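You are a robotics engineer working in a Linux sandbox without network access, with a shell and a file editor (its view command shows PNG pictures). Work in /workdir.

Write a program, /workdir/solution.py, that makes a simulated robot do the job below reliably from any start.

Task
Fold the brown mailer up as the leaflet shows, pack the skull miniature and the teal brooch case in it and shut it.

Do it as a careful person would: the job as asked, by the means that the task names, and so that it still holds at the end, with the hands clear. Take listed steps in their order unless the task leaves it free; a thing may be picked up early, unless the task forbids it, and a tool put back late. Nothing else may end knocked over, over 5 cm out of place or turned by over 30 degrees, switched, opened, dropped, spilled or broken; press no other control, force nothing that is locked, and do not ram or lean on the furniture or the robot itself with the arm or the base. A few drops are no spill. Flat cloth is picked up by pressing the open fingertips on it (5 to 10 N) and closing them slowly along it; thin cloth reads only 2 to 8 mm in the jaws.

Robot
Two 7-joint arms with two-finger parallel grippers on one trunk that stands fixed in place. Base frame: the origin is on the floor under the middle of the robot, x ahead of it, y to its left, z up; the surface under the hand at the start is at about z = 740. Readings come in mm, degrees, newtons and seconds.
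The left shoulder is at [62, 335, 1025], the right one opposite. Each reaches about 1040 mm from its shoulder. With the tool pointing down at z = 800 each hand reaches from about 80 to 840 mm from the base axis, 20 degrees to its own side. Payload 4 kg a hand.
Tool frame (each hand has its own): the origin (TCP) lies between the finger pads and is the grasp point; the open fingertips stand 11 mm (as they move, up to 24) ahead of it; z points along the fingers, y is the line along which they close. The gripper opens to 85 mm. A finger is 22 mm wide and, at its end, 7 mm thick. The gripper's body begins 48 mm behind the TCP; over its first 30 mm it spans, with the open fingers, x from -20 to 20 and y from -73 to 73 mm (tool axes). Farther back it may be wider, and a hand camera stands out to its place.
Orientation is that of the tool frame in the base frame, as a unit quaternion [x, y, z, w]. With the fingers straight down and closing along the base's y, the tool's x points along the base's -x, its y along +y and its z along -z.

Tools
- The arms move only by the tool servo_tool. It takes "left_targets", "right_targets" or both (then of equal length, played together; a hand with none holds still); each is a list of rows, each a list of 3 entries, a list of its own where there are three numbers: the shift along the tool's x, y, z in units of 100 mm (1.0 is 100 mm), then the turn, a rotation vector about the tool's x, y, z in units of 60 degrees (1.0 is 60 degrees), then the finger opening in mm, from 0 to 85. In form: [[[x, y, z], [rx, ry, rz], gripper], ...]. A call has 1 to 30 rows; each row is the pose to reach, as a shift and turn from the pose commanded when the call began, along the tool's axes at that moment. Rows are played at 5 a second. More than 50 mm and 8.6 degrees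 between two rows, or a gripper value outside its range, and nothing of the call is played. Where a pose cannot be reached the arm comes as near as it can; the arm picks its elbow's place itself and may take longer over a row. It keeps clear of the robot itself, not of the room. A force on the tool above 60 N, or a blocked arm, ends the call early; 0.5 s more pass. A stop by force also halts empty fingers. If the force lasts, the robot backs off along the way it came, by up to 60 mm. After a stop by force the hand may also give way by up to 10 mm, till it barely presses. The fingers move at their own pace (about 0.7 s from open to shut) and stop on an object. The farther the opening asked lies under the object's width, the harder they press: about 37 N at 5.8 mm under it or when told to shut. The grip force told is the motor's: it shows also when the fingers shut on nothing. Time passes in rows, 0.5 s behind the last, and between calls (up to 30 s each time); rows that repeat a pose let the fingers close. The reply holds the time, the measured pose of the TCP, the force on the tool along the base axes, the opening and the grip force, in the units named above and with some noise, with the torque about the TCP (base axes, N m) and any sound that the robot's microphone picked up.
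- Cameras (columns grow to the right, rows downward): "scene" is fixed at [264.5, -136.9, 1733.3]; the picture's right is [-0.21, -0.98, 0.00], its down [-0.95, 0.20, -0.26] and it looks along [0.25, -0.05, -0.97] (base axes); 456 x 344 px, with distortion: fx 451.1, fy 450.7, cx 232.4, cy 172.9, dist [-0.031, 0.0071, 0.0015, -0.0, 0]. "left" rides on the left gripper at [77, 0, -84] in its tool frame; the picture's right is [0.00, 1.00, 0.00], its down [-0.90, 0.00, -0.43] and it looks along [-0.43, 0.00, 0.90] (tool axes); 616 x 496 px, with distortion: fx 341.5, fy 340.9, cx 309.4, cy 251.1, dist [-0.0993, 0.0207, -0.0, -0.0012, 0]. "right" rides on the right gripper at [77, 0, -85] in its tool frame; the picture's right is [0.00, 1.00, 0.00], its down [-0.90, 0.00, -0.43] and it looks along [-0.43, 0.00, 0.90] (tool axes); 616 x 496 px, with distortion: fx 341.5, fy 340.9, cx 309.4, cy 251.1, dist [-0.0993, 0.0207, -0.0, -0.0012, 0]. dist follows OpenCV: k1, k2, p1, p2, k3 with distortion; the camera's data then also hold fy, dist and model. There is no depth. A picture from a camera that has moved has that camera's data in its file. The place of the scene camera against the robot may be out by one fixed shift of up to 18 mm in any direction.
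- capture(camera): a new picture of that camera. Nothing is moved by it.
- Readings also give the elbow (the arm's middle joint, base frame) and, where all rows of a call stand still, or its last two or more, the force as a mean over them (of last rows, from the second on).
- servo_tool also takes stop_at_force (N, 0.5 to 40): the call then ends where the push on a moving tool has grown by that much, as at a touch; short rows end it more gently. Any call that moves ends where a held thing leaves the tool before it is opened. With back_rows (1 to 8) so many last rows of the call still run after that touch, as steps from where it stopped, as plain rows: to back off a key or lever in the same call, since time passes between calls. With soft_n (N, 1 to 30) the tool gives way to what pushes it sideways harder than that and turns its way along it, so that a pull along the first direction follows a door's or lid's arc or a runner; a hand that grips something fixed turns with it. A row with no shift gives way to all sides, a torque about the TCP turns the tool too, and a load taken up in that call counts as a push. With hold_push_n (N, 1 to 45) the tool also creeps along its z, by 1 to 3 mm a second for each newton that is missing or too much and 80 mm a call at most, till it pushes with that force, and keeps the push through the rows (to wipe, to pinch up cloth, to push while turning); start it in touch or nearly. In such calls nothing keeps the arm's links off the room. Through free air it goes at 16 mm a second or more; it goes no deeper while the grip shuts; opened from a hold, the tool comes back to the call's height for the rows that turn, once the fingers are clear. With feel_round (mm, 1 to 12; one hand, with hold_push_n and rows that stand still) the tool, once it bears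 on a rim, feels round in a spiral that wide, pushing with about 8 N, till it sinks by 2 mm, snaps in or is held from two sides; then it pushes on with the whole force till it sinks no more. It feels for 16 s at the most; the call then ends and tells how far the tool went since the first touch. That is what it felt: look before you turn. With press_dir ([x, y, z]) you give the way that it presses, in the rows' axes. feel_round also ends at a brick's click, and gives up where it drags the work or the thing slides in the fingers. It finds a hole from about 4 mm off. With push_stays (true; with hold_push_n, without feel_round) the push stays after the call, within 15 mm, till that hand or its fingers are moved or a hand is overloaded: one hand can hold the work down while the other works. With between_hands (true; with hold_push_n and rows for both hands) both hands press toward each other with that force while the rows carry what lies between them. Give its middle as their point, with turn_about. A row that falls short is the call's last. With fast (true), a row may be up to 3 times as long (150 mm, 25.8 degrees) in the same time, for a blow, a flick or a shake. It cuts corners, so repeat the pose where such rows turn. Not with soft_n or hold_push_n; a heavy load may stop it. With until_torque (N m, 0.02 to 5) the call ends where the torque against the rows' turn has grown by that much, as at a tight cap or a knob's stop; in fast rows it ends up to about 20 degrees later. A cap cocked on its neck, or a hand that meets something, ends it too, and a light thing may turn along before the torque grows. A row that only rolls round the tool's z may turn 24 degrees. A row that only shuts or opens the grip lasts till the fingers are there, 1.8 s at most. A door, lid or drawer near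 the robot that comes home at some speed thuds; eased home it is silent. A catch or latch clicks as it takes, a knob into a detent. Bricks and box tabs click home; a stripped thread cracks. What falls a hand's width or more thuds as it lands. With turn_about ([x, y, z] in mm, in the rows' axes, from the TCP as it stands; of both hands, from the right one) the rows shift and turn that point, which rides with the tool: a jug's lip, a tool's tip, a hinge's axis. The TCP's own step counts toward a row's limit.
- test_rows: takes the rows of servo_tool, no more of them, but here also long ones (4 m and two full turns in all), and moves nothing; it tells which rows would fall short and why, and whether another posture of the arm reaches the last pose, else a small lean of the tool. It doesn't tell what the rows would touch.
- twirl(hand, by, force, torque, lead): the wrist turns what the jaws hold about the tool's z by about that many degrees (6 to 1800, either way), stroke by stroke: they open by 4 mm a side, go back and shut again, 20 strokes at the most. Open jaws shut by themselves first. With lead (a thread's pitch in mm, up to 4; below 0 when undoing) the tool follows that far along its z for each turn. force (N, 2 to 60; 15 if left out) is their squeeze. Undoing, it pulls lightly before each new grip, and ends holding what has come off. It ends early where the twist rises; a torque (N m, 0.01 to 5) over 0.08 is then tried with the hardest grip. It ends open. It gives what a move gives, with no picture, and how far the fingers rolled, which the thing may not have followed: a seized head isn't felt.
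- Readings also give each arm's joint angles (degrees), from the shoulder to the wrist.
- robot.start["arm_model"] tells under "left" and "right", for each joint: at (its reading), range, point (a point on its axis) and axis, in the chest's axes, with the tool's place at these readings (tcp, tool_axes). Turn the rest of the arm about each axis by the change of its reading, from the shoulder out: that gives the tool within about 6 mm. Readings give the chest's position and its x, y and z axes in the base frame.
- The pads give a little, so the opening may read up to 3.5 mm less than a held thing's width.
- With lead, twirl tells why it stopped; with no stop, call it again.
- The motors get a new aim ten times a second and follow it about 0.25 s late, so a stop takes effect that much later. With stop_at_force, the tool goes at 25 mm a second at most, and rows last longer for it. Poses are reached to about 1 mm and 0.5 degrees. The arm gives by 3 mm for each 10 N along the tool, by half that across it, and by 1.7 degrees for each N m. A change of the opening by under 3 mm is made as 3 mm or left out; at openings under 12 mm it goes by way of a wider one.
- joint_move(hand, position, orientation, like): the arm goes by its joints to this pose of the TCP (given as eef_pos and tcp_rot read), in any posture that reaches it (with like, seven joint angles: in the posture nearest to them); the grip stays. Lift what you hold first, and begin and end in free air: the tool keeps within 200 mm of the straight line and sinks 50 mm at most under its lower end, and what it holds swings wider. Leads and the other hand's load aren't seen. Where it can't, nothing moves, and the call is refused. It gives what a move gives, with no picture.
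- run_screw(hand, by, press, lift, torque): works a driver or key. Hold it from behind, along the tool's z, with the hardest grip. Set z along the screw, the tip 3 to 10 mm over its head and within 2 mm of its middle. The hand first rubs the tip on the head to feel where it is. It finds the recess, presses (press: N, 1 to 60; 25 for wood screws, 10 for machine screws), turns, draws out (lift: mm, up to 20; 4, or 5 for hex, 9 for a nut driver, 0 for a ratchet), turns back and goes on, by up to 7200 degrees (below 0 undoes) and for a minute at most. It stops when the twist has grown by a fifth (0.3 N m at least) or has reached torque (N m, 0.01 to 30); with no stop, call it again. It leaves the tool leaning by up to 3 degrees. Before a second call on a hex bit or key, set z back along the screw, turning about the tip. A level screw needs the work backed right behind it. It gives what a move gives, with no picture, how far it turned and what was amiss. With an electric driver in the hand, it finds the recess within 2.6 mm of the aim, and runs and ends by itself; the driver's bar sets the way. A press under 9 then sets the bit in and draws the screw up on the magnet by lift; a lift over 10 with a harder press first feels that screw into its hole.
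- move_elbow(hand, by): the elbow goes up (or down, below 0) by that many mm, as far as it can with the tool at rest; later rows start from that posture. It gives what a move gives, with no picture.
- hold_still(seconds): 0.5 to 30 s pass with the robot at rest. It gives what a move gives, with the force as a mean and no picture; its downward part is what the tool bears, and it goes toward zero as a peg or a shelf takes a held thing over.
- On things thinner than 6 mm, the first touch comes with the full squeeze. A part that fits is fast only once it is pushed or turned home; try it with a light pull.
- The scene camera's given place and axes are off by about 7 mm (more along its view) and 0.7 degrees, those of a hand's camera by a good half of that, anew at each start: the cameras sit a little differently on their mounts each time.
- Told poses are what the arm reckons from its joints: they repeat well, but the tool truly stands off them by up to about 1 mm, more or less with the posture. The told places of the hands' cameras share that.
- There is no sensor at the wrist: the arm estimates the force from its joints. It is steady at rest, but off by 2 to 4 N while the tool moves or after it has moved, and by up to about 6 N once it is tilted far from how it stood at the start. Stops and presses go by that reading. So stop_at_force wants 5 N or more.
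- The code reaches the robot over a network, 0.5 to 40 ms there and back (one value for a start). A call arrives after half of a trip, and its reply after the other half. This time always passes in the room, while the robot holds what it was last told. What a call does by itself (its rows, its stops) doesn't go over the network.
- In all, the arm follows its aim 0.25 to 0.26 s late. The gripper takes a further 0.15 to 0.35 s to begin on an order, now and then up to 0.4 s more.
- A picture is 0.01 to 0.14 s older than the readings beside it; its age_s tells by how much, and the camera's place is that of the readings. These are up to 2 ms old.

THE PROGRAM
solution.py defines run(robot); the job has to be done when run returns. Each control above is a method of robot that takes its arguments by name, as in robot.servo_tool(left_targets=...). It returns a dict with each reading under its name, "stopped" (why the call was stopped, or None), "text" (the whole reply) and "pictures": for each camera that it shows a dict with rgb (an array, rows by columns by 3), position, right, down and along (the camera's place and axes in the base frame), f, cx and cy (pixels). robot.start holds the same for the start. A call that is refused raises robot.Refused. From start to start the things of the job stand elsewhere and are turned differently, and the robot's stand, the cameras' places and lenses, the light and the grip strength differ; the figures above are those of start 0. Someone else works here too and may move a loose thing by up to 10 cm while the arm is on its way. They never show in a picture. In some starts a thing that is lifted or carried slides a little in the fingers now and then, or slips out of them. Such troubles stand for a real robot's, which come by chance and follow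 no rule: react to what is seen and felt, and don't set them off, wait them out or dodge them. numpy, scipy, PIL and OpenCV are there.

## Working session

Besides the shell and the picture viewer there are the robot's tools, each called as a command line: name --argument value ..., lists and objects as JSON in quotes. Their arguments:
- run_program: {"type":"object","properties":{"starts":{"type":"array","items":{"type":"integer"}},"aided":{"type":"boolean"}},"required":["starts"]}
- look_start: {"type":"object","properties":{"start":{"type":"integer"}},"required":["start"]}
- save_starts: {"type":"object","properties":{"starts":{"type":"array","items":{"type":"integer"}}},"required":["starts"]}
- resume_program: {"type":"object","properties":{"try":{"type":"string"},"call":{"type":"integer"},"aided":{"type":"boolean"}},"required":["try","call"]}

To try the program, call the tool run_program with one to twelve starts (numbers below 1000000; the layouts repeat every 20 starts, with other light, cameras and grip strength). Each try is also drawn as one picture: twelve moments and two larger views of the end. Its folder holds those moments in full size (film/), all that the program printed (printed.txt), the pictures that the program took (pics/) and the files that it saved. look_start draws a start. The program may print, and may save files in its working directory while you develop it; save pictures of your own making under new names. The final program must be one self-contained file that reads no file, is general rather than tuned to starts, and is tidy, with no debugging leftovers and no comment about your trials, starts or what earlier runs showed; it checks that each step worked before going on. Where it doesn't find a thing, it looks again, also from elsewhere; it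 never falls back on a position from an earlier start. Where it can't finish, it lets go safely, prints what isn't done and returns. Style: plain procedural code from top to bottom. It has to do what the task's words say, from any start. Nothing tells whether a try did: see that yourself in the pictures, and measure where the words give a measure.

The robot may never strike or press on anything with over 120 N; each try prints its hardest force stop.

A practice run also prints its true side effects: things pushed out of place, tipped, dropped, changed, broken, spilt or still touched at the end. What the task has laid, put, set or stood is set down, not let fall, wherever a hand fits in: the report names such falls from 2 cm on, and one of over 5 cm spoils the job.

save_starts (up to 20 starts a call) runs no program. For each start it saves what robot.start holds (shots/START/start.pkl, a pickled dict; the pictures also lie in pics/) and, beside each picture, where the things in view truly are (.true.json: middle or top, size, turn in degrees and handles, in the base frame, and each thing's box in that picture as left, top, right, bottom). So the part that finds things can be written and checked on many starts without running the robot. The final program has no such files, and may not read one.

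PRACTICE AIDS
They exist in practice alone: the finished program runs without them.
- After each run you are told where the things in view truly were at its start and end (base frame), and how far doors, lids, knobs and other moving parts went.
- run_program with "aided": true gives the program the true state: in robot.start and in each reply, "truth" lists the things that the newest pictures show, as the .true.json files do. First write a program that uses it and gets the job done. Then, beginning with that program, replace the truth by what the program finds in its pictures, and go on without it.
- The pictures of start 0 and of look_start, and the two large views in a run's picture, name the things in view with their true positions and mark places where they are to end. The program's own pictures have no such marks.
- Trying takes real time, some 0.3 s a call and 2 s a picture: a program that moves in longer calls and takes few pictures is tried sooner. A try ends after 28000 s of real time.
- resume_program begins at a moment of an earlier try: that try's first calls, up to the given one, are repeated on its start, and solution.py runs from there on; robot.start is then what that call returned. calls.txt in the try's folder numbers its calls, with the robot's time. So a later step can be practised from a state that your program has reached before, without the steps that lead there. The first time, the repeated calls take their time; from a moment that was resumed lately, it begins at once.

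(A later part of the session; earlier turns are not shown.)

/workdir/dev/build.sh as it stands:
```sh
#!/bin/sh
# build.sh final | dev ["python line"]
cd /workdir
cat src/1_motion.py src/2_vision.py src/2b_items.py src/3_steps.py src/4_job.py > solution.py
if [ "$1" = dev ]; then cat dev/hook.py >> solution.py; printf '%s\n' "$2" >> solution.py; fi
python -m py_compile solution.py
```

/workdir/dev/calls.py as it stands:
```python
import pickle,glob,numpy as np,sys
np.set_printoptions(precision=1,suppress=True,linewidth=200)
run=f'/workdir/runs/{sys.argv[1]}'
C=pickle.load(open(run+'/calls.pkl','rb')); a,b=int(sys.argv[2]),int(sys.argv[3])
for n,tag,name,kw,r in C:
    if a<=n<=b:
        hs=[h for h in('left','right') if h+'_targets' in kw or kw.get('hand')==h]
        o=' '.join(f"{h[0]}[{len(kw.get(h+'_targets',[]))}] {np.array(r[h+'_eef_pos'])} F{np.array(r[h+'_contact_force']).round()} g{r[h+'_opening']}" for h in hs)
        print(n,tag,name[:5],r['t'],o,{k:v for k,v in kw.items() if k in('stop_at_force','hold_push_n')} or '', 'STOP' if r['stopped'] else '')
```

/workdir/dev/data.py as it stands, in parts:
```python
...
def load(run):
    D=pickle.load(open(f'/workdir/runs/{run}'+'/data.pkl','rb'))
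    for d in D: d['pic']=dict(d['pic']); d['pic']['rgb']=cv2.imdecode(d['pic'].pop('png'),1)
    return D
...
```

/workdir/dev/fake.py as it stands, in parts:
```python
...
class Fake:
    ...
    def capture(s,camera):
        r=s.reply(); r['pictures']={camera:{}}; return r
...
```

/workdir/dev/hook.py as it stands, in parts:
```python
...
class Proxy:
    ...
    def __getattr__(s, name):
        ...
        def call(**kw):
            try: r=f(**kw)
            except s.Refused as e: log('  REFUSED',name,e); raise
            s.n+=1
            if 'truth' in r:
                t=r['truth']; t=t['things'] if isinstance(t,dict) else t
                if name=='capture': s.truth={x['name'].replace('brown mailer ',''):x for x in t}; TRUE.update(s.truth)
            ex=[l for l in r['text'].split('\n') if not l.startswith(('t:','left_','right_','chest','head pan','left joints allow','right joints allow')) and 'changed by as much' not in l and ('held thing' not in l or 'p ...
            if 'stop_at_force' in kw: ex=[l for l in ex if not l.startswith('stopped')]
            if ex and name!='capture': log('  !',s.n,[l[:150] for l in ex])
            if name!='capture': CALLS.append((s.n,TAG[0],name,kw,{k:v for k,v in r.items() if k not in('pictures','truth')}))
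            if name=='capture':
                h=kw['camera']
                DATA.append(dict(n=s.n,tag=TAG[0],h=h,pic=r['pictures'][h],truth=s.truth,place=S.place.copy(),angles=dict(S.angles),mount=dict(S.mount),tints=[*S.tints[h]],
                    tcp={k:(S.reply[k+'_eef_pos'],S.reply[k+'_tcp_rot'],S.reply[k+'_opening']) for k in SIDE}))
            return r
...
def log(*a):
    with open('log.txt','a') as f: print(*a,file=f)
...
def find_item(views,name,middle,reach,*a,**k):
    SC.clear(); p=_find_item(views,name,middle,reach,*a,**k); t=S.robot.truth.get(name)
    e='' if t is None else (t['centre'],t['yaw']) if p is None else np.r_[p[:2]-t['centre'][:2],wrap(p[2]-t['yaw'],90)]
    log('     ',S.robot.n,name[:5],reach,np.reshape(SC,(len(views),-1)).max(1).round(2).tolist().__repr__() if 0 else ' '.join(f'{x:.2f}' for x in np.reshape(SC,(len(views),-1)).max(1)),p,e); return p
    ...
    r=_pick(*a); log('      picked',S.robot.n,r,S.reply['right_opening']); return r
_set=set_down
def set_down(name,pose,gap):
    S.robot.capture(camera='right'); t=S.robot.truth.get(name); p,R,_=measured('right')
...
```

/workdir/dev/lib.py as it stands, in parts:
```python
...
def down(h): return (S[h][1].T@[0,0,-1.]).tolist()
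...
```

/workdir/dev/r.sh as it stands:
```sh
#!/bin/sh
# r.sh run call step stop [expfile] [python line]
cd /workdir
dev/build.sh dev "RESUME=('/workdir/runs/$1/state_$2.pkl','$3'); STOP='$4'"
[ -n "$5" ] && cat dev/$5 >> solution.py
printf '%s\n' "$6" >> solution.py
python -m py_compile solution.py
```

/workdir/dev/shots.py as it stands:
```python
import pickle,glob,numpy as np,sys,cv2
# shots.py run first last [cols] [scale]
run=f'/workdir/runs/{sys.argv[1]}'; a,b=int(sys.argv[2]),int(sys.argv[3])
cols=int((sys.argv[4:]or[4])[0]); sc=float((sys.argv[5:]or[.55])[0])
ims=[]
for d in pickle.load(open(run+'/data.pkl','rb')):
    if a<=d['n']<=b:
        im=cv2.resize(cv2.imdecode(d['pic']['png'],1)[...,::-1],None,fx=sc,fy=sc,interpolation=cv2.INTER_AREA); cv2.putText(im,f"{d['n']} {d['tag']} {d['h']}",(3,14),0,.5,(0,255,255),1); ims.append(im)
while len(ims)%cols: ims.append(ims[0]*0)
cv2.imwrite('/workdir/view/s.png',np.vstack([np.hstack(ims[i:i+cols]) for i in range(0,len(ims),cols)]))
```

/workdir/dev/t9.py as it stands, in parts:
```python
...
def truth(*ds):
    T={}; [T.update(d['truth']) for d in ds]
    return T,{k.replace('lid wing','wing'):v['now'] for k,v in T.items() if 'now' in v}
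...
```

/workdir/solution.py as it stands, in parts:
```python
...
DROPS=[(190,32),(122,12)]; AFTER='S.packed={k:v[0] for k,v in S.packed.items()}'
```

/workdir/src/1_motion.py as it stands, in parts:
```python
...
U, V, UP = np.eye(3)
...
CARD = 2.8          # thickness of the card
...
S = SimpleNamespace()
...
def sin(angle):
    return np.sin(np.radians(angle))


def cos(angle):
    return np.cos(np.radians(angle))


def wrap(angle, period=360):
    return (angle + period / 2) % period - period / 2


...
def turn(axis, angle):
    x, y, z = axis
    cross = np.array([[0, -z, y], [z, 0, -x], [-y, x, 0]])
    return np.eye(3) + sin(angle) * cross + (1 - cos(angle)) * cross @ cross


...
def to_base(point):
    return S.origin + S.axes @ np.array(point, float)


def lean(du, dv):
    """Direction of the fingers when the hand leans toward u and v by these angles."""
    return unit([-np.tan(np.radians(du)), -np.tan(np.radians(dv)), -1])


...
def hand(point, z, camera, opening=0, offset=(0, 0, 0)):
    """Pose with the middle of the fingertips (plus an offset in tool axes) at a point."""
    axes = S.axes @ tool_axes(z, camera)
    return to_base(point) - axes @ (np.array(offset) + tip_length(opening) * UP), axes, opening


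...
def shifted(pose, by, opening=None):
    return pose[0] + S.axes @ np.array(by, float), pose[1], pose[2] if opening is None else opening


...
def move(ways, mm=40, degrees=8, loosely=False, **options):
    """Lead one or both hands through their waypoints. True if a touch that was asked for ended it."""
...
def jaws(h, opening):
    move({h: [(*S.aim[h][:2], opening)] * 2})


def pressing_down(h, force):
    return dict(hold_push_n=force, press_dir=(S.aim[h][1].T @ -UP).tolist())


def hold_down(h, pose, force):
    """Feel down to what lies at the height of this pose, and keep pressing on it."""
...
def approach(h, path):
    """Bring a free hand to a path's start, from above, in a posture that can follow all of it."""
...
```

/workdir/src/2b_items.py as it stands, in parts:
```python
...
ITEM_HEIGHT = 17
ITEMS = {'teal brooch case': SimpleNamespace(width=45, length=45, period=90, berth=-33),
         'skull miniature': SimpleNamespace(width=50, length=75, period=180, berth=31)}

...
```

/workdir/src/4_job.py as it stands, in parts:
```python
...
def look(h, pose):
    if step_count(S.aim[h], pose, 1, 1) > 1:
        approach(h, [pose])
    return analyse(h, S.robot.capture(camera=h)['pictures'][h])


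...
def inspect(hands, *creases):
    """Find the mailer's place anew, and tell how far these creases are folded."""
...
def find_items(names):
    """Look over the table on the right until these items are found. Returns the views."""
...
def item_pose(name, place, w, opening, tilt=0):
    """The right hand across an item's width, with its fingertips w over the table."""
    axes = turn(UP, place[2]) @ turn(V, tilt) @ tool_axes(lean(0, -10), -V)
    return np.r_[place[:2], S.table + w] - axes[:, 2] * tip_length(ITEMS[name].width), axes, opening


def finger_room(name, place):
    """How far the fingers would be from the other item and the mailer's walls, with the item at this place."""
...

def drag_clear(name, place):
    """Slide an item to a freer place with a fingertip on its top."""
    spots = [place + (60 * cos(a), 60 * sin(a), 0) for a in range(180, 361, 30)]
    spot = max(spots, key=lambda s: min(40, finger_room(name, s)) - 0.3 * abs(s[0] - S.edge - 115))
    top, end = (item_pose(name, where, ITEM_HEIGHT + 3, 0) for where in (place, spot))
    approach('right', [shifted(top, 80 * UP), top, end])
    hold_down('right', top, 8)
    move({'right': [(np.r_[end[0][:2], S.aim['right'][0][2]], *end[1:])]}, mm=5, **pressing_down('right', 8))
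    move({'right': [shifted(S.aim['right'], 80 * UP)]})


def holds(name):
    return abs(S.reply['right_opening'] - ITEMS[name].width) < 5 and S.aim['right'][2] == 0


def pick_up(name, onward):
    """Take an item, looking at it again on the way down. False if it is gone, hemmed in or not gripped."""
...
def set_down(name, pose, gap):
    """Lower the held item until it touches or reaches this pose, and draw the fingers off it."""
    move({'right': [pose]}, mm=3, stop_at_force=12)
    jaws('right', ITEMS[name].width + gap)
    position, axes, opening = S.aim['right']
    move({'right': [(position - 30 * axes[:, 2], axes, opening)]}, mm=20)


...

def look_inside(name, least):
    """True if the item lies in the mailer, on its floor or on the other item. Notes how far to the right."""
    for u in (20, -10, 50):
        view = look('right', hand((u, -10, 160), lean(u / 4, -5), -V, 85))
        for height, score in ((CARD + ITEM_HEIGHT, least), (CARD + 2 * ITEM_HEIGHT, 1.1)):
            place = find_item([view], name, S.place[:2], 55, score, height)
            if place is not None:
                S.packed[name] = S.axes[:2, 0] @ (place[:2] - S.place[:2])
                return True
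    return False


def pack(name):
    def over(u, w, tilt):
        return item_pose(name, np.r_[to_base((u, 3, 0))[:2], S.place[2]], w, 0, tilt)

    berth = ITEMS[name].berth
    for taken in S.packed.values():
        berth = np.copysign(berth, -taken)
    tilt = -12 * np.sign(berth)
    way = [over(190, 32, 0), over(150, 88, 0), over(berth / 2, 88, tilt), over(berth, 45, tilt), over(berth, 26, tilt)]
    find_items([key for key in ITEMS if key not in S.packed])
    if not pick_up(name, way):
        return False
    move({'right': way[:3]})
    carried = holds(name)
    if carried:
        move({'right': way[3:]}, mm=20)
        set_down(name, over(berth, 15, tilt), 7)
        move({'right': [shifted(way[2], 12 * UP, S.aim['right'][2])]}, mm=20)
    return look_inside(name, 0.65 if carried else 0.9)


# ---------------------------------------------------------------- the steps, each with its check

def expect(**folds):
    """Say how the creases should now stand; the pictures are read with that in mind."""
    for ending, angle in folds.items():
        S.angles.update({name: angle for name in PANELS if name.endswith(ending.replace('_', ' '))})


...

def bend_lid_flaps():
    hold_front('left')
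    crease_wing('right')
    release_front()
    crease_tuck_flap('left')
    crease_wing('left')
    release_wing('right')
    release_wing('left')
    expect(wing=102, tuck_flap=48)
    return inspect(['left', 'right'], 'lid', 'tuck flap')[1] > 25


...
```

View /workdir/view/s.png

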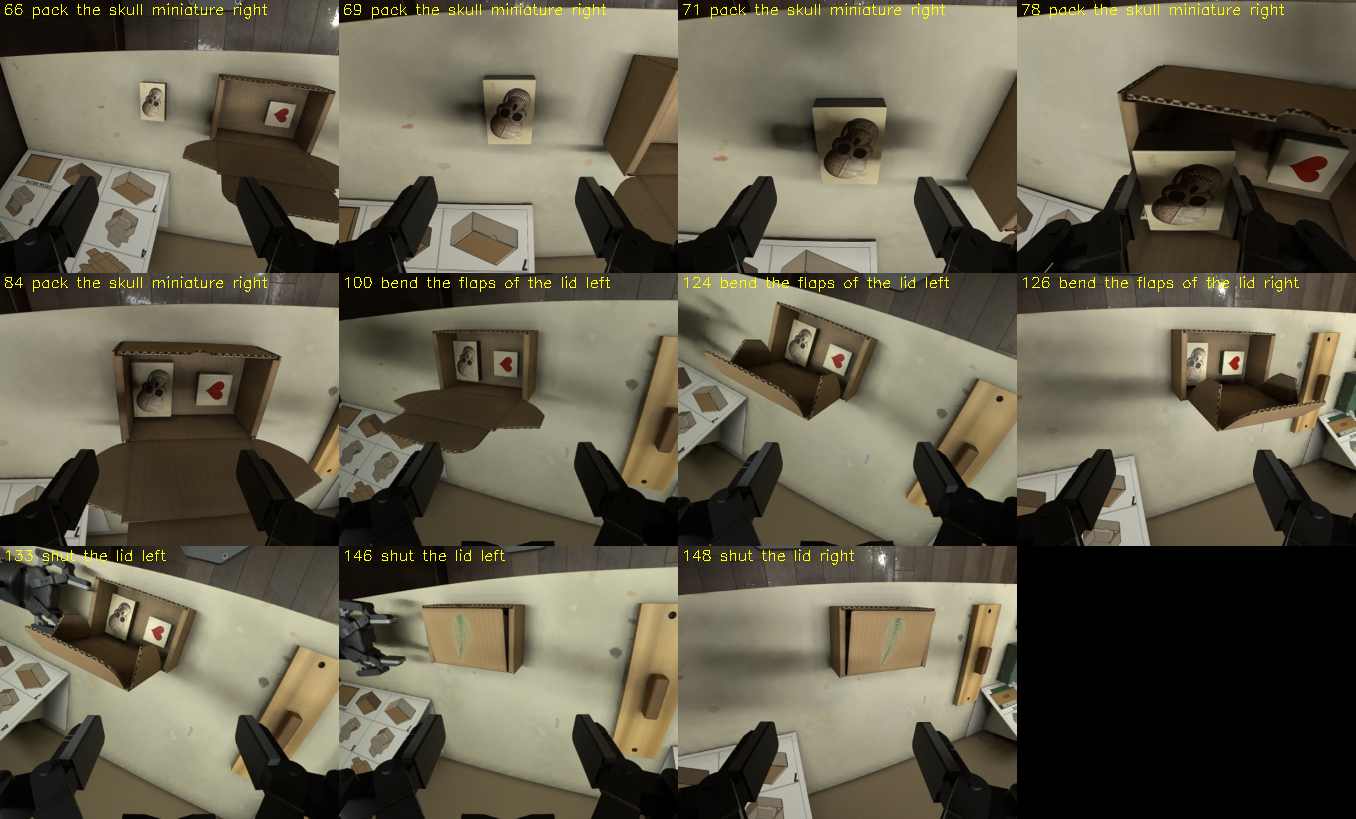

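```bash
cd /workdir && python - <<'E'
import pickle,glob
for d in pickle.load(open('runs/063_start49/data.pkl','rb')):
    m=d['truth'].get('brown mailer')
    if m and d['n']<90: print(d['n'],m['centre'],m['yaw'],end=' | ')
print()
for r in sorted(glob.glob('runs/060_*')):
    C=pickle.load(open(r+'/calls.pkl','rb'))
    out=[]
    for c in C:
        if c[1].startswith('pack') and c[2]=='servo_tool' and 'right_targets' in c[3] and c[4]['right_eef_pos'][2]<790 and c[4]['right_eef_pos'][1]>-30:
            out.append((c[0],round(c[4]['right_eef_pos'][2]),[round(x) for x in c[4]['right_contact_force']]))
    print(r,out)
E
python dev/calls.py 063_start49 38 62
```

```text
2 [511.0, 79.0, 741.0] -91.0 | 4 [511.0, 79.0, 741.0] -91.0 | 7 [511.0, 79.0, 741.0] -91.0 | 9 [511.0, 79.0, 741.0] -91.0 | 17 [511.0, 79.0, 741.0] -91.0 | 19 [511.0, 79.0, 741.0] -91.0 | 21 [511.0, 79.0, 741.0] -91.0 | 23 [511.0, 79.0, 741.0] -91.0 | 25 [511.0, 79.0, 741.0] -91.0 | 27 [511.0, 79.0, 741.0] -91.0 | 29 [511.0, 79.0, 741.0] -91.0 | 32 [511.0, 79.0, 741.0] -91.0 | 34 [511.0, 79.0, 741.0] -91.0 | 42 [515.0, 104.0, 741.0] -94.0 | 44 [515.0, 104.0, 741.0] -94.0 | 46 [515.0, 104.0, 741.0] -94.0 | 48 [515.0, 104.0, 741.0] -94.0 | 50 [515.0, 104.0, 741.0] -94.0 | 52 [515.0, 104.0, 741.0] -94.0 | 54 [515.0, 104.0, 741.0] -94.0 | 62 [515.0, 104.0, 741.0] -94.0 | 64 [515.0, 104.0, 741.0] -94.0 | 66 [515.0, 104.0, 741.0] -94.0 | 69 [515.0, 104.0, 741.0] -94.0 | 71 [515.0, 104.0, 741.0] -94.0 | 78 [515.0, 104.0, 743.0] -94.0 | 84 [514.0, 100.0, 741.0] -93.0 | 
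runs/060_start41 [(223, 787, [-1, 0, 1]), (225, 776, [-1, 2, 2]), (226, 776, [-1, 2, 2]), (245, 786, [-1, 1, 0]), (247, 775, [-1, 0, 0]), (248, 775, [-1, 0, 0])]
runs/060_start44 [(243, 787, [4, 0, 0]), (245, 776, [3, 1, 1]), (246, 776, [3, 1, 1]), (265, 786, [1, 0, 1]), (267, 776, [1, -2, -1]), (268, 776, [2, -2, -1])]
runs/060_start48 [(231, 786, [0, 1, 1]), (233, 776, [-2, 0, 2]), (234, 776, [-1, 1, 2]), (253, 785, [-1, 0, -1]), (255, 779, [-1, 0, 8]), (256, 779, [0, 0, 2])]
runs/060_start49 [(246, 788, [-3, 1, 1]), (248, 776, [-2, 0, 1]), (249, 776, [-3, 0, 1]), (289, 786, [-2, 0, 0]), (291, 775, [-1, -1, 1]), (292, 775, [-1, -1, 1])]
runs/060_start53 [(207, 788, [-2, 0, 1]), (209, 776, [-1, 0, 3]), (210, 776, [-1, 0, 4]), (229, 786, [0, -2, 2]), (231, 776, [-1, -1, 2]), (232, 776, [1, -1, 2])]
runs/060_start54 [(269, 787, [-3, 3, 1]), (271, 777, [0, -1, 2]), (272, 776, [0, -1, 2])]
runs/060_start56 [(240, 788, [0, -1, 0]), (242, 776, [1, -2, 0]), (243, 776, [1, -2, 0])]
runs/060_start57 [(218, 788, [2, 1, -2]), (220, 776, [2, 0, -3]), (221, 776, [2, 1, -2]), (240, 787, [3, 0, -3]), (242, 776, [3, 0, -2]), (243, 776, [3, 0, -2])]
38 pack the skull miniature servo 523.6 r[1] [ 507.5 -107.1  793.3] F[ 0.  0. -1.] g49.9  
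39 pack the skull miniature servo 525.0 r[4] [508.1 -40.5 772.3] F[-1.  1.  1.] g49.9  
40 pack the skull miniature servo 526.3 r[2] [508.1 -39.6 773.3] F[-1.  1.  2.] g58.1  
41 pack the skull miniature servo 527.3 r[2] [508.  -39.8 853.8] F[-3.  0. -1.] g58.1  
43 pack the skull miniature servo 529.6 r[8] [500.4  61.1 911.4] F[-2. -1.  2.] g84.6  
45 pack the skull miniature servo 531.6 r[5] [501.7  92.5 912.1] F[-3.  1.  1.] g84.6  
47 pack the skull miniature servo 533.7 r[6] [500.9  29.1 911.8] F[-1. -1.  2.] g84.6  
49 pack the skull miniature servo 536.0 r[7] [ 538.1 -113.5 1030.9] F[-1.  2.  1.] g84.6  
51 pack the skull miniature servo 537.6 r[5] [ 547.8 -234.2 1030.6] F[-2. -0.  1.] g84.6  
53 pack the skull miniature servo 540.6 r[7] [ 497.7   -3.8 1030.9] F[-2.  1.  0.] g84.6  
55 pack the skull miniature servo 543.6 r[6] [509.  -39.9 860.9] F[-2.  1. -0.] g0.0  
56 pack the skull miniature servo 544.7 r[3] [508.8 -39.9 788.6] F[-2.  0.  1.] g0.0  
57 pack the skull miniature servo 546.4 r[8] [508.1 -39.1 782.8] F[-2.  0.  1.] g0.0 {'stop_at_force': 6} STOP
58 pack the skull miniature servo 547.9 r[5] [508.2 -39.1 782.8] F[-3. -1.  7.] g0.0 {'hold_push_n': 8} 
59 pack the skull miniature servo 551.0 r[13] [510.4 -96.9 783. ] F[0. 3. 8.] g0.0 {'hold_push_n': 8} 
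60 pack the skull miniature servo 552.0 r[2] [509.7 -99.1 859.4] F[-1.  0.  1.] g0.0  
61 pack the skull miniature servo 553.9 r[6] [ 537.5 -115.1 1026. ] F[-2.  1.  2.] g85.0  
```

```bash
cd /workdir && python - <<'E'
import re
p='src/4_job.py'; s=open(p).read()
old=s[s.index('def drag_clear('):s.index('def holds(')]
new='''def freer_spot(name, place):
    spots = [place + (60 * cos(a), 60 * sin(a), 0) for a in range(180, 361, 30)]
    return max(spots, key=lambda s: min(40, finger_room(name, s)) - 0.3 * abs(s[0] - S.edge - 115))


def drag(name, place, spot):
    """Slide an item with a fingertip on its top."""
    top, end = (item_pose(name, where, ITEM_HEIGHT + 4, 0) for where in (place, spot))
    approach('right', [shifted(top, 80 * UP), top, end])
    hold_down('right', top, 8)
    move({'right': [(np.r_[end[0][:2], S.aim['right'][0][2]], *end[1:])]}, mm=5, **pressing_down('right', 8))
    move({'right': [shifted(S.aim['right'], 80 * UP)]})


'''
s=s.replace(old,new).replace("        drag_clear(name, place)\n","        drag(name, place, freer_spot(name, place))\n")
old=s[s.index('def look_inside('):s.index('# ---------------------------------------------------------------- the steps, each')]
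new='''def look_inside(name, least):
    """The item's place, if it lies in the mailer, on its floor or on the other item; else None."""
    for u in (20, -10, 50):
        view = look('right', hand((u, -10, 160), lean(u / 4, -5), -V, 85))
        for height, score in ((CARD + ITEM_HEIGHT, least), (CARD + 2 * ITEM_HEIGHT, 1.1)):
            place = find_item([view], name, S.place[:2], 55, score, height)
            if place is not None:
                return place
    return None


def settle(name, place):
    """Draw a packed item from the walls where the lid's flaps come down. Tells how far right it then lies."""
    axes = S.axes[:2, :2]
    half = np.abs(turn(UP, place[2] - S.place[2])[:2, :2]) @ (ITEMS[name].width / 2, ITEMS[name].length / 2)
    now = (place[:2] - S.place[:2]) @ axes
    wanted = np.clip(now, half - (62, 37), (62, 53) - half)
    if np.abs(wanted - now).max() < 5:
        return now[0]
    inset = np.clip(now, -30, 30) - now
    drag(name, *(np.r_[S.place[:2] + axes @ (point + inset), S.place[2]] for point in (now, wanted)))
    return wanted[0]


def pack(name):
    def over(u, w, tilt):
        return item_pose(name, np.r_[to_base((u, 3, 0))[:2], S.place[2]], w, 0, tilt)

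    berth = ITEMS[name].berth
    for taken in S.packed.values():
        berth = np.copysign(berth, -taken)
    tilt = -12 * np.sign(berth)
    find_items([key for key in ITEMS if key not in S.packed])
    inspect(['left'])
    way = [over(190, 32, 0), over(150, 88, 0), over(berth / 2, 88, tilt), over(berth, 45, tilt), over(berth, 26, tilt)]
    if not pick_up(name, way):
        return False
    move({'right': way[:3]})
    carried = holds(name)
    if carried and move({'right': way[3:]}, mm=5, stop_at_force=20):
        move({'right': way[2::-1]})
        set_down(name, over(190, 7, 0), 22)
        return False
    if carried:
        set_down(name, over(berth, 15, tilt), 7)
        move({'right': [shifted(way[2], 12 * UP, S.aim['right'][2])]}, mm=20)
    place = look_inside(name, 0.65 if carried else 0.9)
    if place is not None:
        S.packed[name] = settle(name, place)
    return place is not None


'''
s=s.replace(old,new)
open(p,'w').write(s)
p='dev/hook.py'; s=open(p).read()
s=s.replace("'head pan',","'head pan','stops so far',")
open(p,'w').write(s)
E
cat > dev/exp_drop.py <<'E'
_pack=pack; DROPS=[]
def pack(name):
    if DROPS:
        u,v,w=DROPS.pop(0)
        over=lambda u,w:item_pose(name, np.r_[to_base((u, v, 0))[:2], S.place[2]], w, 0)
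        way=[over(190,32),over(max(u,150),w),over(u,w)]
        find_items([key for key in ITEMS if key not in S.packed])
        if not pick_up(name,way): DROPS.insert(0,(u,v,w)); return False
        move({'right':way}); jaws('right',58); move({'right':[shifted(S.aim['right'],30*UP)]})
        S.robot.capture(camera='right'); log('DROPPED',u,w,S.robot.truth.get(name))
        place=look_inside(name,.9)
        if place is not None:
            S.packed[name]=settle(name,place); S.robot.capture(camera='right'); log('SETTLED',S.packed,S.robot.truth.get(name),S.robot.truth.get('brown mailer'))
        return place is not None
    return _pack(name)
STEPS=[(w,pack if s is _pack else s,a,9 if s is _pack else t) for w,s,a,t in STEPS]
E
dev/r.sh 060_start49 253 'pack the skull miniature' none exp_drop.py "AFTER='S.packed={k:v[0] for k,v in S.packed.items()}'; DROPS=[(47,-6,75)]"
```

```text
(no output)
```

resume_program --try "060_start49" --call 253 --aided true

```text
start 49: the program ran to its end; ended at 711 s after 110 calls; force stops 0; side effects: none; picture: runs/064_start49/film.png
truly, at the start (base frame, mm): brown mailer middle [534.0, 51.0, 741.0], turned -64.0 degrees; skull miniature middle [509.0, -217.0, 748.0], turned -139.0 degrees; brown mailer inside top [538.0, 53.0, 743.0], turned -64.0 degrees; teal brooch case middle [616.0, -231.0, 748.0], turned 44.0 degrees; brown mailer left outer wall middle [485.0, 152.0, 741.0], turned to -0.0 degrees (shut 90.0, open 0.0); brown mailer left back ear middle [561.0, 178.0, 741.0], turned to 0.0 degrees (shut 90.0, open 0.0); brown mailer left wall top middle [471.0, 182.0, 741.0], turned to -0.0 degrees (shut 90.0, open 0.0); brown mailer left inner wall middle [457.0, 210.0, 741.0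], turned to -0.0 degrees (shut 90.0, open 0.0); brown mailer back wall middle [607.0, 86.0, 741.0], turned to -0.0 degrees (shut 90.0, open 0.0); brown mailer left front ear middle [418.0, 109.0, 741.0], turned to -0.0 degrees (shut 90.0, open 0.0); brown mailer left lid wing middle [637.0, 205.0, 741.0], turned to 0.0 degrees (shut 90.0, open 0.0); brown mailer front wall middle [462.0, 16.0, 741.0], turned to 0.0 degrees (shut 90.0, open 0.0); brown mailer lid middle [678.0, 121.0, 741.0], turned to -0.0 degrees (shut 90.0, open 0.0); brown mailer right back ear middle [650.0, -7.0, 741.0], turned to 0.0 degrees (shut 90.0, open 0.0); brown mailer right outer wall middle [583.0, -50.0, 741.0], turned to -0.0 degrees (shut 90.0, open 0.0); brown mailer tuck flap middle [745.0, 153.0, 741.0], turned to -0.0 degrees (shut 90.0, open 0.0)
truly, at the end (base frame, mm): brown mailer middle [514.0, 83.0, 741.0], turned -93.0 degrees; brown mailer right wall top middle [510.0, 3.0, 799.0], turned to 93.9 degrees (shut 90.0, open 0.0); brown mailer left wall top middle [517.0, 164.0, 799.0], turned to 90.6 degrees (shut 90.0, open 0.0); brown mailer right lid wing middle [512.0, 16.0, 777.0], turned to 103.3 degrees (shut 90.0, open 0.0); brown mailer left lid wing middle [518.0, 152.0, 777.0], turned to 98.2 degrees (shut 90.0, open 0.0); brown mailer right outer wall middle [510.0, 0.0, 771.0], turned to 89.5 degrees (shut 90.0, open 0.0); brown mailer left outer wall middle [517.0, 167.0, 771.0], turned to 89.5 degrees (shut 90.0, open 0.0); brown mailer right inner wall middle [510.0, 7.0, 771.0], turned to 85.3 degrees (shut 90.0, open 0.0); brown mailer left inner wall middle [517.0, 160.0, 771.0], turned to 88.7 degrees (shut 90.0, open 0.0); brown mailer lid middle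 [514.0, 83.0, 798.0], turned to 91.0 degrees (shut 90.0, open 0.0); brown mailer back wall middle [565.0, 81.0, 771.0], turned to 90.8 degrees (shut 90.0, open 0.0); brown mailer tuck flap middle [465.0, 86.0, 771.0], turned to 88.5 degrees (shut 90.0, open 0.0); brown mailer front wall middle [462.0, 86.0, 770.0], turned to 89.6 degrees (shut 90.0, open 0.0); press platen middle [598.0, 405.0, 761.0], turned 0.0 degrees; leaflet middle [772.0, -281.0, 873.0], turned -92.0 degrees; yellow painting block middle [500.0, 590.0, 749.0], turned -90.0 degrees
truly, parts that move: brown mailer left outer wall turns from 90 (shut) to 0 (open) degrees: -0 at the start, -0 to 89.5 on the way, 89.5 at the end; brown mailer left back ear turns from 90 (shut) to 0 (open) degrees: 0 at the start, 0 to 89.4 on the way, 89.4 at the end; brown mailer left wall top turns from 90 (shut) to 0 (open) degrees: -0 at the start, -0 to 90.9 on the way, 90.6 at the end; brown mailer left inner wall turns from 90 (shut) to 0 (open) degrees: -0 at the start, -0 to 88.7 on the way, 88.7 at the end; brown mailer back wall turns from 90 (shut) to 0 (open) degrees: -0 at the start, -0 to 91.3 on the way, 90.8 at the end; brown mailer left front ear turns from 90 (shut) to 0 (open) degrees: -0 at the start, -0 to 89.4 on the way, 89.4 at the end; brown mailer left lid wing turns from 90 (shut) to 0 (open) degrees: 0 at the start, 0 to 172 on the way, 98.2 at the end; brown mailer front wall turns from 90 (shut) to 0 (open) degrees: 0 at the start, 0 to 90 on the way, 89.6 at the end
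check failed: shut the lid
check failed: shut the lid
The mailer is folded, packed and shut.
```

```bash
cd /workdir && cut -c1-330 runs/064_start49/log.txt; python dev/shots.py 064_start49 14 200 4 .55; python dev/calls.py 064_start49 55 75
```

```text
== pack the skull miniature call 0 t 480.6 clock 1
      4 skull 260 1.39 0.83 [ 505.  -265.5   89. ] [ 1.   2.5 -1. ]
      7 skull 30 1.52 [ 504.5 -267.    89. ] [ 0.5  1.  -1. ]
      9 skull 30 1.26 [ 504.3 -267.2   90. ] [0.3 0.8 0. ]
      picked 13 True 49.9
DROPPED 47 75 {'name': 'skull miniature', 'centre': [505.0, 34.0, 751.0], 'size': [50.0, 75.0, 17.0], 'yaw': -92.0, 'tilt': 0, 'foot_top_z': [743.0, 760.0]}
      19 skull 55 1.61 [505.5  36.7  86. ] [ 0.5  2.7 -2. ]
SETTLED {'teal brooch case': np.float64(-33.61870837903716), 'skull miniature': np.float64(35.27786638439832)} {'name': 'skull miniature', 'centre': [512.0, 43.0, 751.0], 'size': [50.0, 75.0, 17.0], 'yaw': -92.0, 'tilt': 0, 'foot_top_z': [743.0, 760.0]} {'name': 'brown mailer', 'centre': [511.0, 79.0, 741.0], 'size': [166.0, 103
== bend the flaps of the lid call 26 t 508.9 clock 62
    54 [513.5  85.4 -93.3] [ 0.5  2.4 -1.3] [190, 187] L=-4/-1 TF=50/48
== shut the lid call 54 t 577.7 clock 256
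    61 [512.8  84.7 -92.4] [-0.2  1.7 -0.4] [96, 88] 
    76 [514.5  84.7 -92.9] [ 1.5  2.7 -0.9] [209, 208] L=90/79 TF=86/99
  FAILED 76
    83 [513.7  83.7 -92.4] [ 0.7  0.7 -0.4] [105, 109] 
    93 [514.8  85.2 -92.8] [ 1.8  2.2 -0.8] [214, 214] L=90/79 TF=90/99
  FAILED 93
    100 [514.2  84.  -92.5] [ 1.2  1.  -0.5] [106, 104] 
    110 [515.   86.  -93.1] [ 1.   3.  -0.1] [218, 218] L=90/91 TF=86/88
end t 711.3 clock 499
55 shut the lid servo 583.1 r[17] [ 502.9 -103.5  904.7] F[-4.  4. -1.] g59.3  
56 shut the lid servo 584.4 r[3] [508.1 -13.4 849.7] F[-3.  4. -2.] g59.3  
57 shut the lid servo 585.3 r[2] [507.8 -13.1 821.5] F[-4.  5. -0.] g59.3  
58 shut the lid servo 587.2 r[8] [507.9 -13.2 814.5] F[-2.  4.  2.] g59.3 {'stop_at_force': 6} STOP
59 shut the lid servo 588.7 r[5] [508.2 -11.9 813.8] F[-6.  2. 23.] g59.7 {'hold_push_n': 22} 
60 shut the lid servo 589.9 l[3] [531.4 227.8 990.3] F[ 2. -1.  1.] g85.0  
62 shut the lid servo 591.7 l[4] [ 443.1  264.4 1008.4] F[ 3.  0. -0.] g85.0  
63 shut the lid joint 595.2 l[0] [ 698.4  270.  1148.2] F[ 3. -1.  0.] g85.0  
64 shut the lid joint 598.5 l[0] [ 673.9  479.2 1117.6] F[ 1.  1. -2.] g85.0  
65 shut the lid joint 601.9 l[0] [449.7 369.8 990.5] F[-0.  0.  1.] g85.0  
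66 shut the lid servo 604.8 l[8] [578.   83.  972.6] F[ 2.  0. -0.] g46.4  
67 shut the lid servo 610.5 l[26] [489.4  86.3 889.4] F[2. 2. 4.] g46.8  
68 shut the lid servo 613.8 l[15] [485.4  86.5 861.1] F[-1. -0.  2.] g30.4  STOP
69 shut the lid servo 614.6 l[2] [484.3  86.4 860.9] F[-2.  1.  4.] g30.8  
70 shut the lid servo 619.7 l[20] [469.   86.6 825.9] F[ 7.  2. 14.] g60.5  
71 shut the lid servo 621.6 l[3] [462.9  85.6 916.2] F[1. 1. 1.] g56.9  
72 shut the lid servo 622.5 r[2] [506.8 -37.  851. ] F[-3.  3. -1.] g59.3  
73 shut the lid servo 626.4 l[13] [529.4 226.9 990. ] F[ 2. -2.  0.] g85.0  
75 shut the lid servo 630.6 r[18] [516.9 -60.  991.5] F[-3. -0.  1.] g85.0  
```

View /workdir/view/s.png

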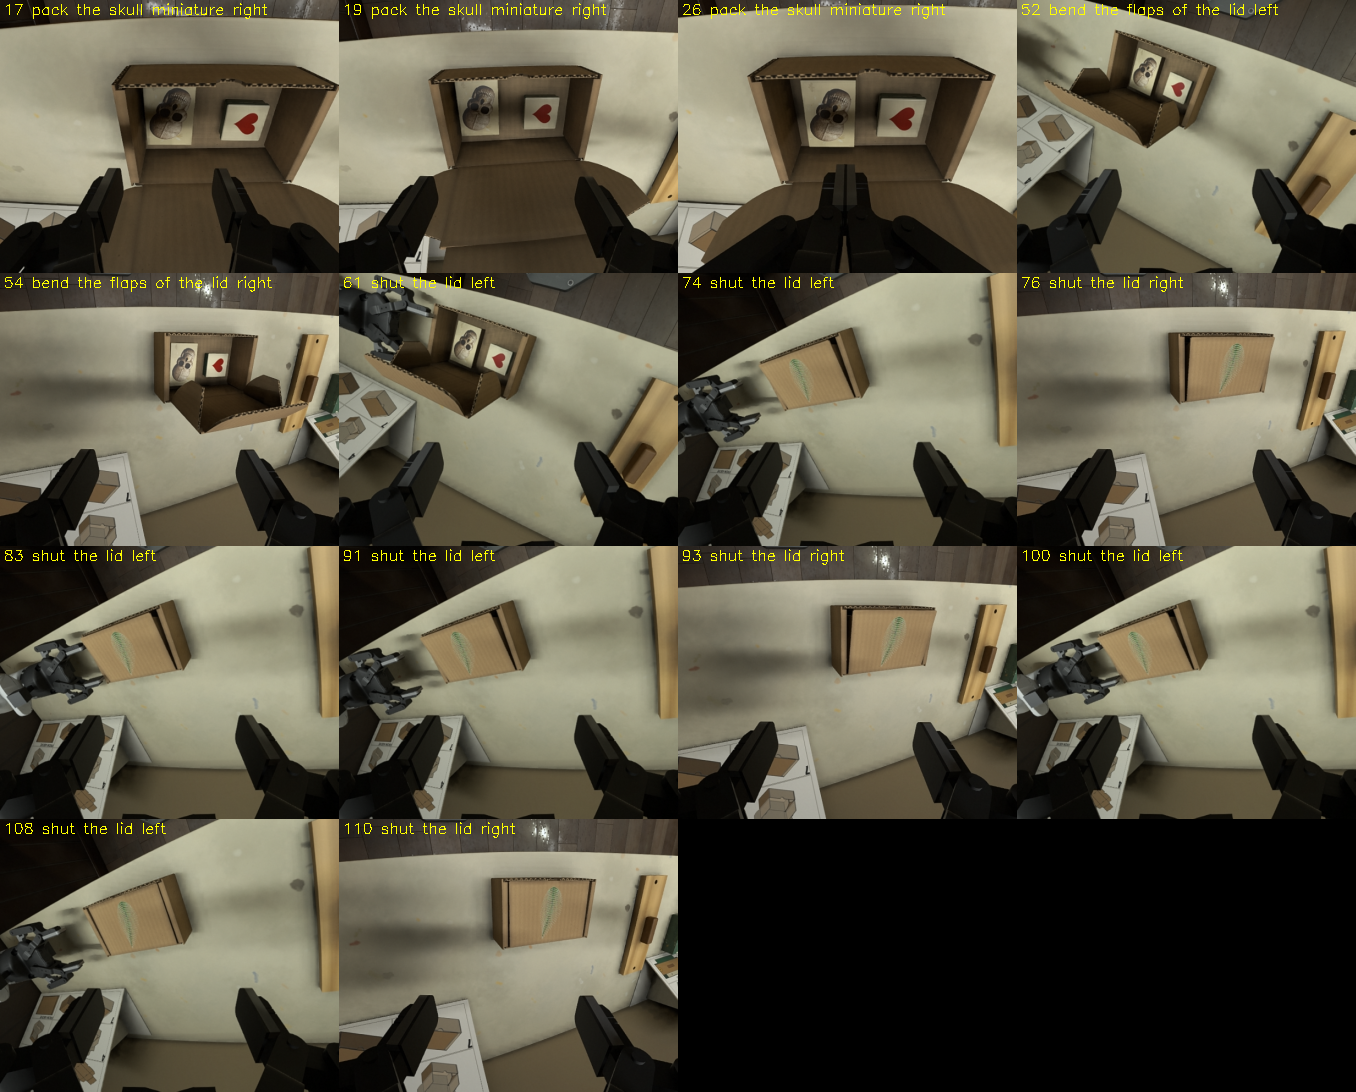

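```bash
cd /workdir && python - <<'E'
p='src/4_job.py'; s=open(p).read()
s=s.replace('''def drag(name, place, spot):
    """Slide an item with a fingertip on its top."""
    top, end = (item_pose(name, where, ITEM_HEIGHT + 4, 0) for where in (place, spot))''','''def drag(name, place, spot, height=ITEM_HEIGHT):
    """Slide an item with a fingertip on its top."""
    top, end = (item_pose(name, where, height + 3, 0) for where in (place, spot))''')
old=s[s.index('def look_inside('):s.index('def pack(')]
new='''def look_inside(name, least):
    """The item's place and the height of its top, if it lies in the mailer; else None."""
    for u in (20, -10, 50):
        view = look('right', hand((u, -10, 160), lean(u / 4, -5), -V, 85))
        for height, score in ((CARD + ITEM_HEIGHT, least), (CARD + 2 * ITEM_HEIGHT, 1.1)):
            place = find_item([view], name, S.place[:2], 55, score, height)
            if place is not None:
                return place, height
    return None


def settle(name, place, height):
    """Slide a packed item clear of where the lid's flaps come down. True if it lay so already."""
    axes = S.axes[:2, :2]
    half = np.abs(turn(UP, place[2] - S.place[2])[:2, :2]) @ (ITEMS[name].width / 2, ITEMS[name].length / 2)
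    now = (place[:2] - S.place[:2]) @ axes
    wanted = np.clip(now, half - (48, 38), (48, 53) - half)
    if not set(S.packed) - {name}:      # the first item leaves one half free
        wanted[0] = np.copysign(48 - half[0], now[0])
    S.packed[name] = wanted[0]
    if np.abs(wanted - now).max() < 5:
        return True
    inset = np.clip(now, -30, 30) - now
    drag(name, *(np.r_[S.place[:2] + axes @ (point + inset), S.place[2]] for point in (now, wanted)), height)
    inspect(['left'])
    return False


'''
s=s.replace(old,new)
old=s[s.index('def pack('):s.index('# ---------------------------------------------------------------- the steps, each')]
new='''def carry_in(name):
    """Take an item from the table and lay it in the mailer. Tells where it is then seen there, if at all."""
    def over(u, w, tilt):
        return item_pose(name, np.r_[to_base((u, 3, 0))[:2], S.place[2]], w, 0, tilt)

    berth = ITEMS[name].berth
    for taken in S.packed.values():
        berth = np.copysign(berth, -taken)
    tilt = -12 * np.sign(berth)
    find_items([key for key in ITEMS if key not in S.packed])
    inspect(['left'])
    way = [over(190, 32, 0), over(150, 88, 0), over(berth / 2, 88, tilt), over(berth, 45, tilt), over(berth, 26, tilt)]
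    if not pick_up(name, way):
        return None
    move({'right': way[:3]})
    if not holds(name):
        return look_inside(name, 0.9)
    if move({'right': way[3:]}, mm=5, stop_at_force=20):
        move({'right': way[2::-1]})
        set_down(name, over(190, 7, 0), 22)
        return None
    set_down(name, over(berth, 15, tilt), 7)
    move({'right': [shifted(way[2], 12 * UP, S.aim['right'][2])]}, mm=20)
    return look_inside(name, 0.65)


'''
s=s.replace(old,new)
s=s.replace('''def bend_lid_flaps():''','''def pack(name):
    seen = look_inside(name, 0.65) if name in S.packed else carry_in(name)
    for _ in range(3):
        if seen is None or settle(name, *seen):
            break
        seen = look_inside(name, 0.65)
    return seen is not None


def bend_lid_flaps():''')
open(p,'w').write(s)
p='src/2b_items.py'; s=open(p).read()
s=s.replace('berth=-33','berth=-27').replace('berth=31','berth=33')
open(p,'w').write(s)
p='dev/hook.py'; s=open(p).read()
s=s.replace("_set=set_down\n","""_settle=settle
def settle(name,place,height):
    t,m=S.robot.truth.get(name),S.robot.truth.get('brown mailer')
    if t and m: log('      lies',S.robot.n,(np.array(t['centre'])-m['centre'])@turn(UP,m['yaw']),'seen',(place[:2]-S.place[:2])@S.axes[:2,:2],'yaw',wrap(t['yaw']-m['yaw'],90))
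    return _settle(name,place,height)
_set=set_down
""")
open(p,'w').write(s)
E
ls runs/060_start49/state_*; grep '==' runs/060_start49/log.txt | tail -5; cat dev/sum.py; dev/build.sh dev
```

```text
runs/060_start49/state_0.pkl
runs/060_start49/state_101.pkl
runs/060_start49/state_124.pkl
runs/060_start49/state_132.pkl
runs/060_start49/state_144.pkl
runs/060_start49/state_186.pkl
runs/060_start49/state_192.pkl
runs/060_start49/state_207.pkl
runs/060_start49/state_23.pkl
runs/060_start49/state_231.pkl
runs/060_start49/state_253.pkl
runs/060_start49/state_296.pkl
runs/060_start49/state_324.pkl
runs/060_start49/state_47.pkl
== lock the left side call 207 t 404.9 clock 996
== pack the teal brooch case call 231 t 453.9 clock 1143
== pack the skull miniature call 253 t 480.6 clock 1190
== bend the flaps of the lid call 296 t 527.7 clock 1273
== shut the lid call 324 t 598.6 clock 1487
import sys,re,glob
for r in sorted(glob.glob(f'/workdir/runs/{sys.argv[1]}_start*'),key=lambda r:int(r.split('start')[-1])):
    L=[l.rstrip() for l in open(r+'/log.txt') if 'stops so far' not in l]; out=[]; pe=0; hands=[]; sc=[]
    for l in L:
        if l.startswith('=='): tag=''.join(w[0] for w in l.split(' call')[0].split()[1:]); continue
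        m=re.search(r'\] \[([-\d. ]+)\] \[[\d, ]+\]',l)
        if m:
            e=list(map(float,m.group(1).split())); 
            if max(abs(e[0]),abs(e[1]),3*abs(e[2]))>3.9: out.append(f'{tag} {l.split()[0]} err{e}')
            for k,a,b in re.findall(r'(\w+)=(-?\d+)/(-?\d+)',l):
                if abs(int(a)-int(b))>7 and not(k=='BW' and int(a)>95): out.append(f'{tag} {k}={a}/{b}')
            if tag=='stl' and 'L=' in l: out.append(' '.join(l.split()[-2:]))
        elif 'in hand' in l:
            e=list(map(float,re.search(r'\[(.*)\]',l).group(1).split()))
            if abs(e[0])>3.5 or abs(e[2]-20)>2.5: out.append(re.sub(' +',' ',l))
        elif 'picked' in l:
            if 'False' in l: out.append(f'{tag} '+l.strip())
        elif re.search(r'(teal|skull) +\d+',l):
            if 'None' in l and ' 260 ' not in l: out.append(re.sub(' +',' ',l))
        elif 'click' in l: out.append('c')
        else: out.append(f'{tag if L.index(l) else ""} '+re.sub(' +',' ',l)[:150])
    print(r.split('/')[-1],'; '.join(out))
```

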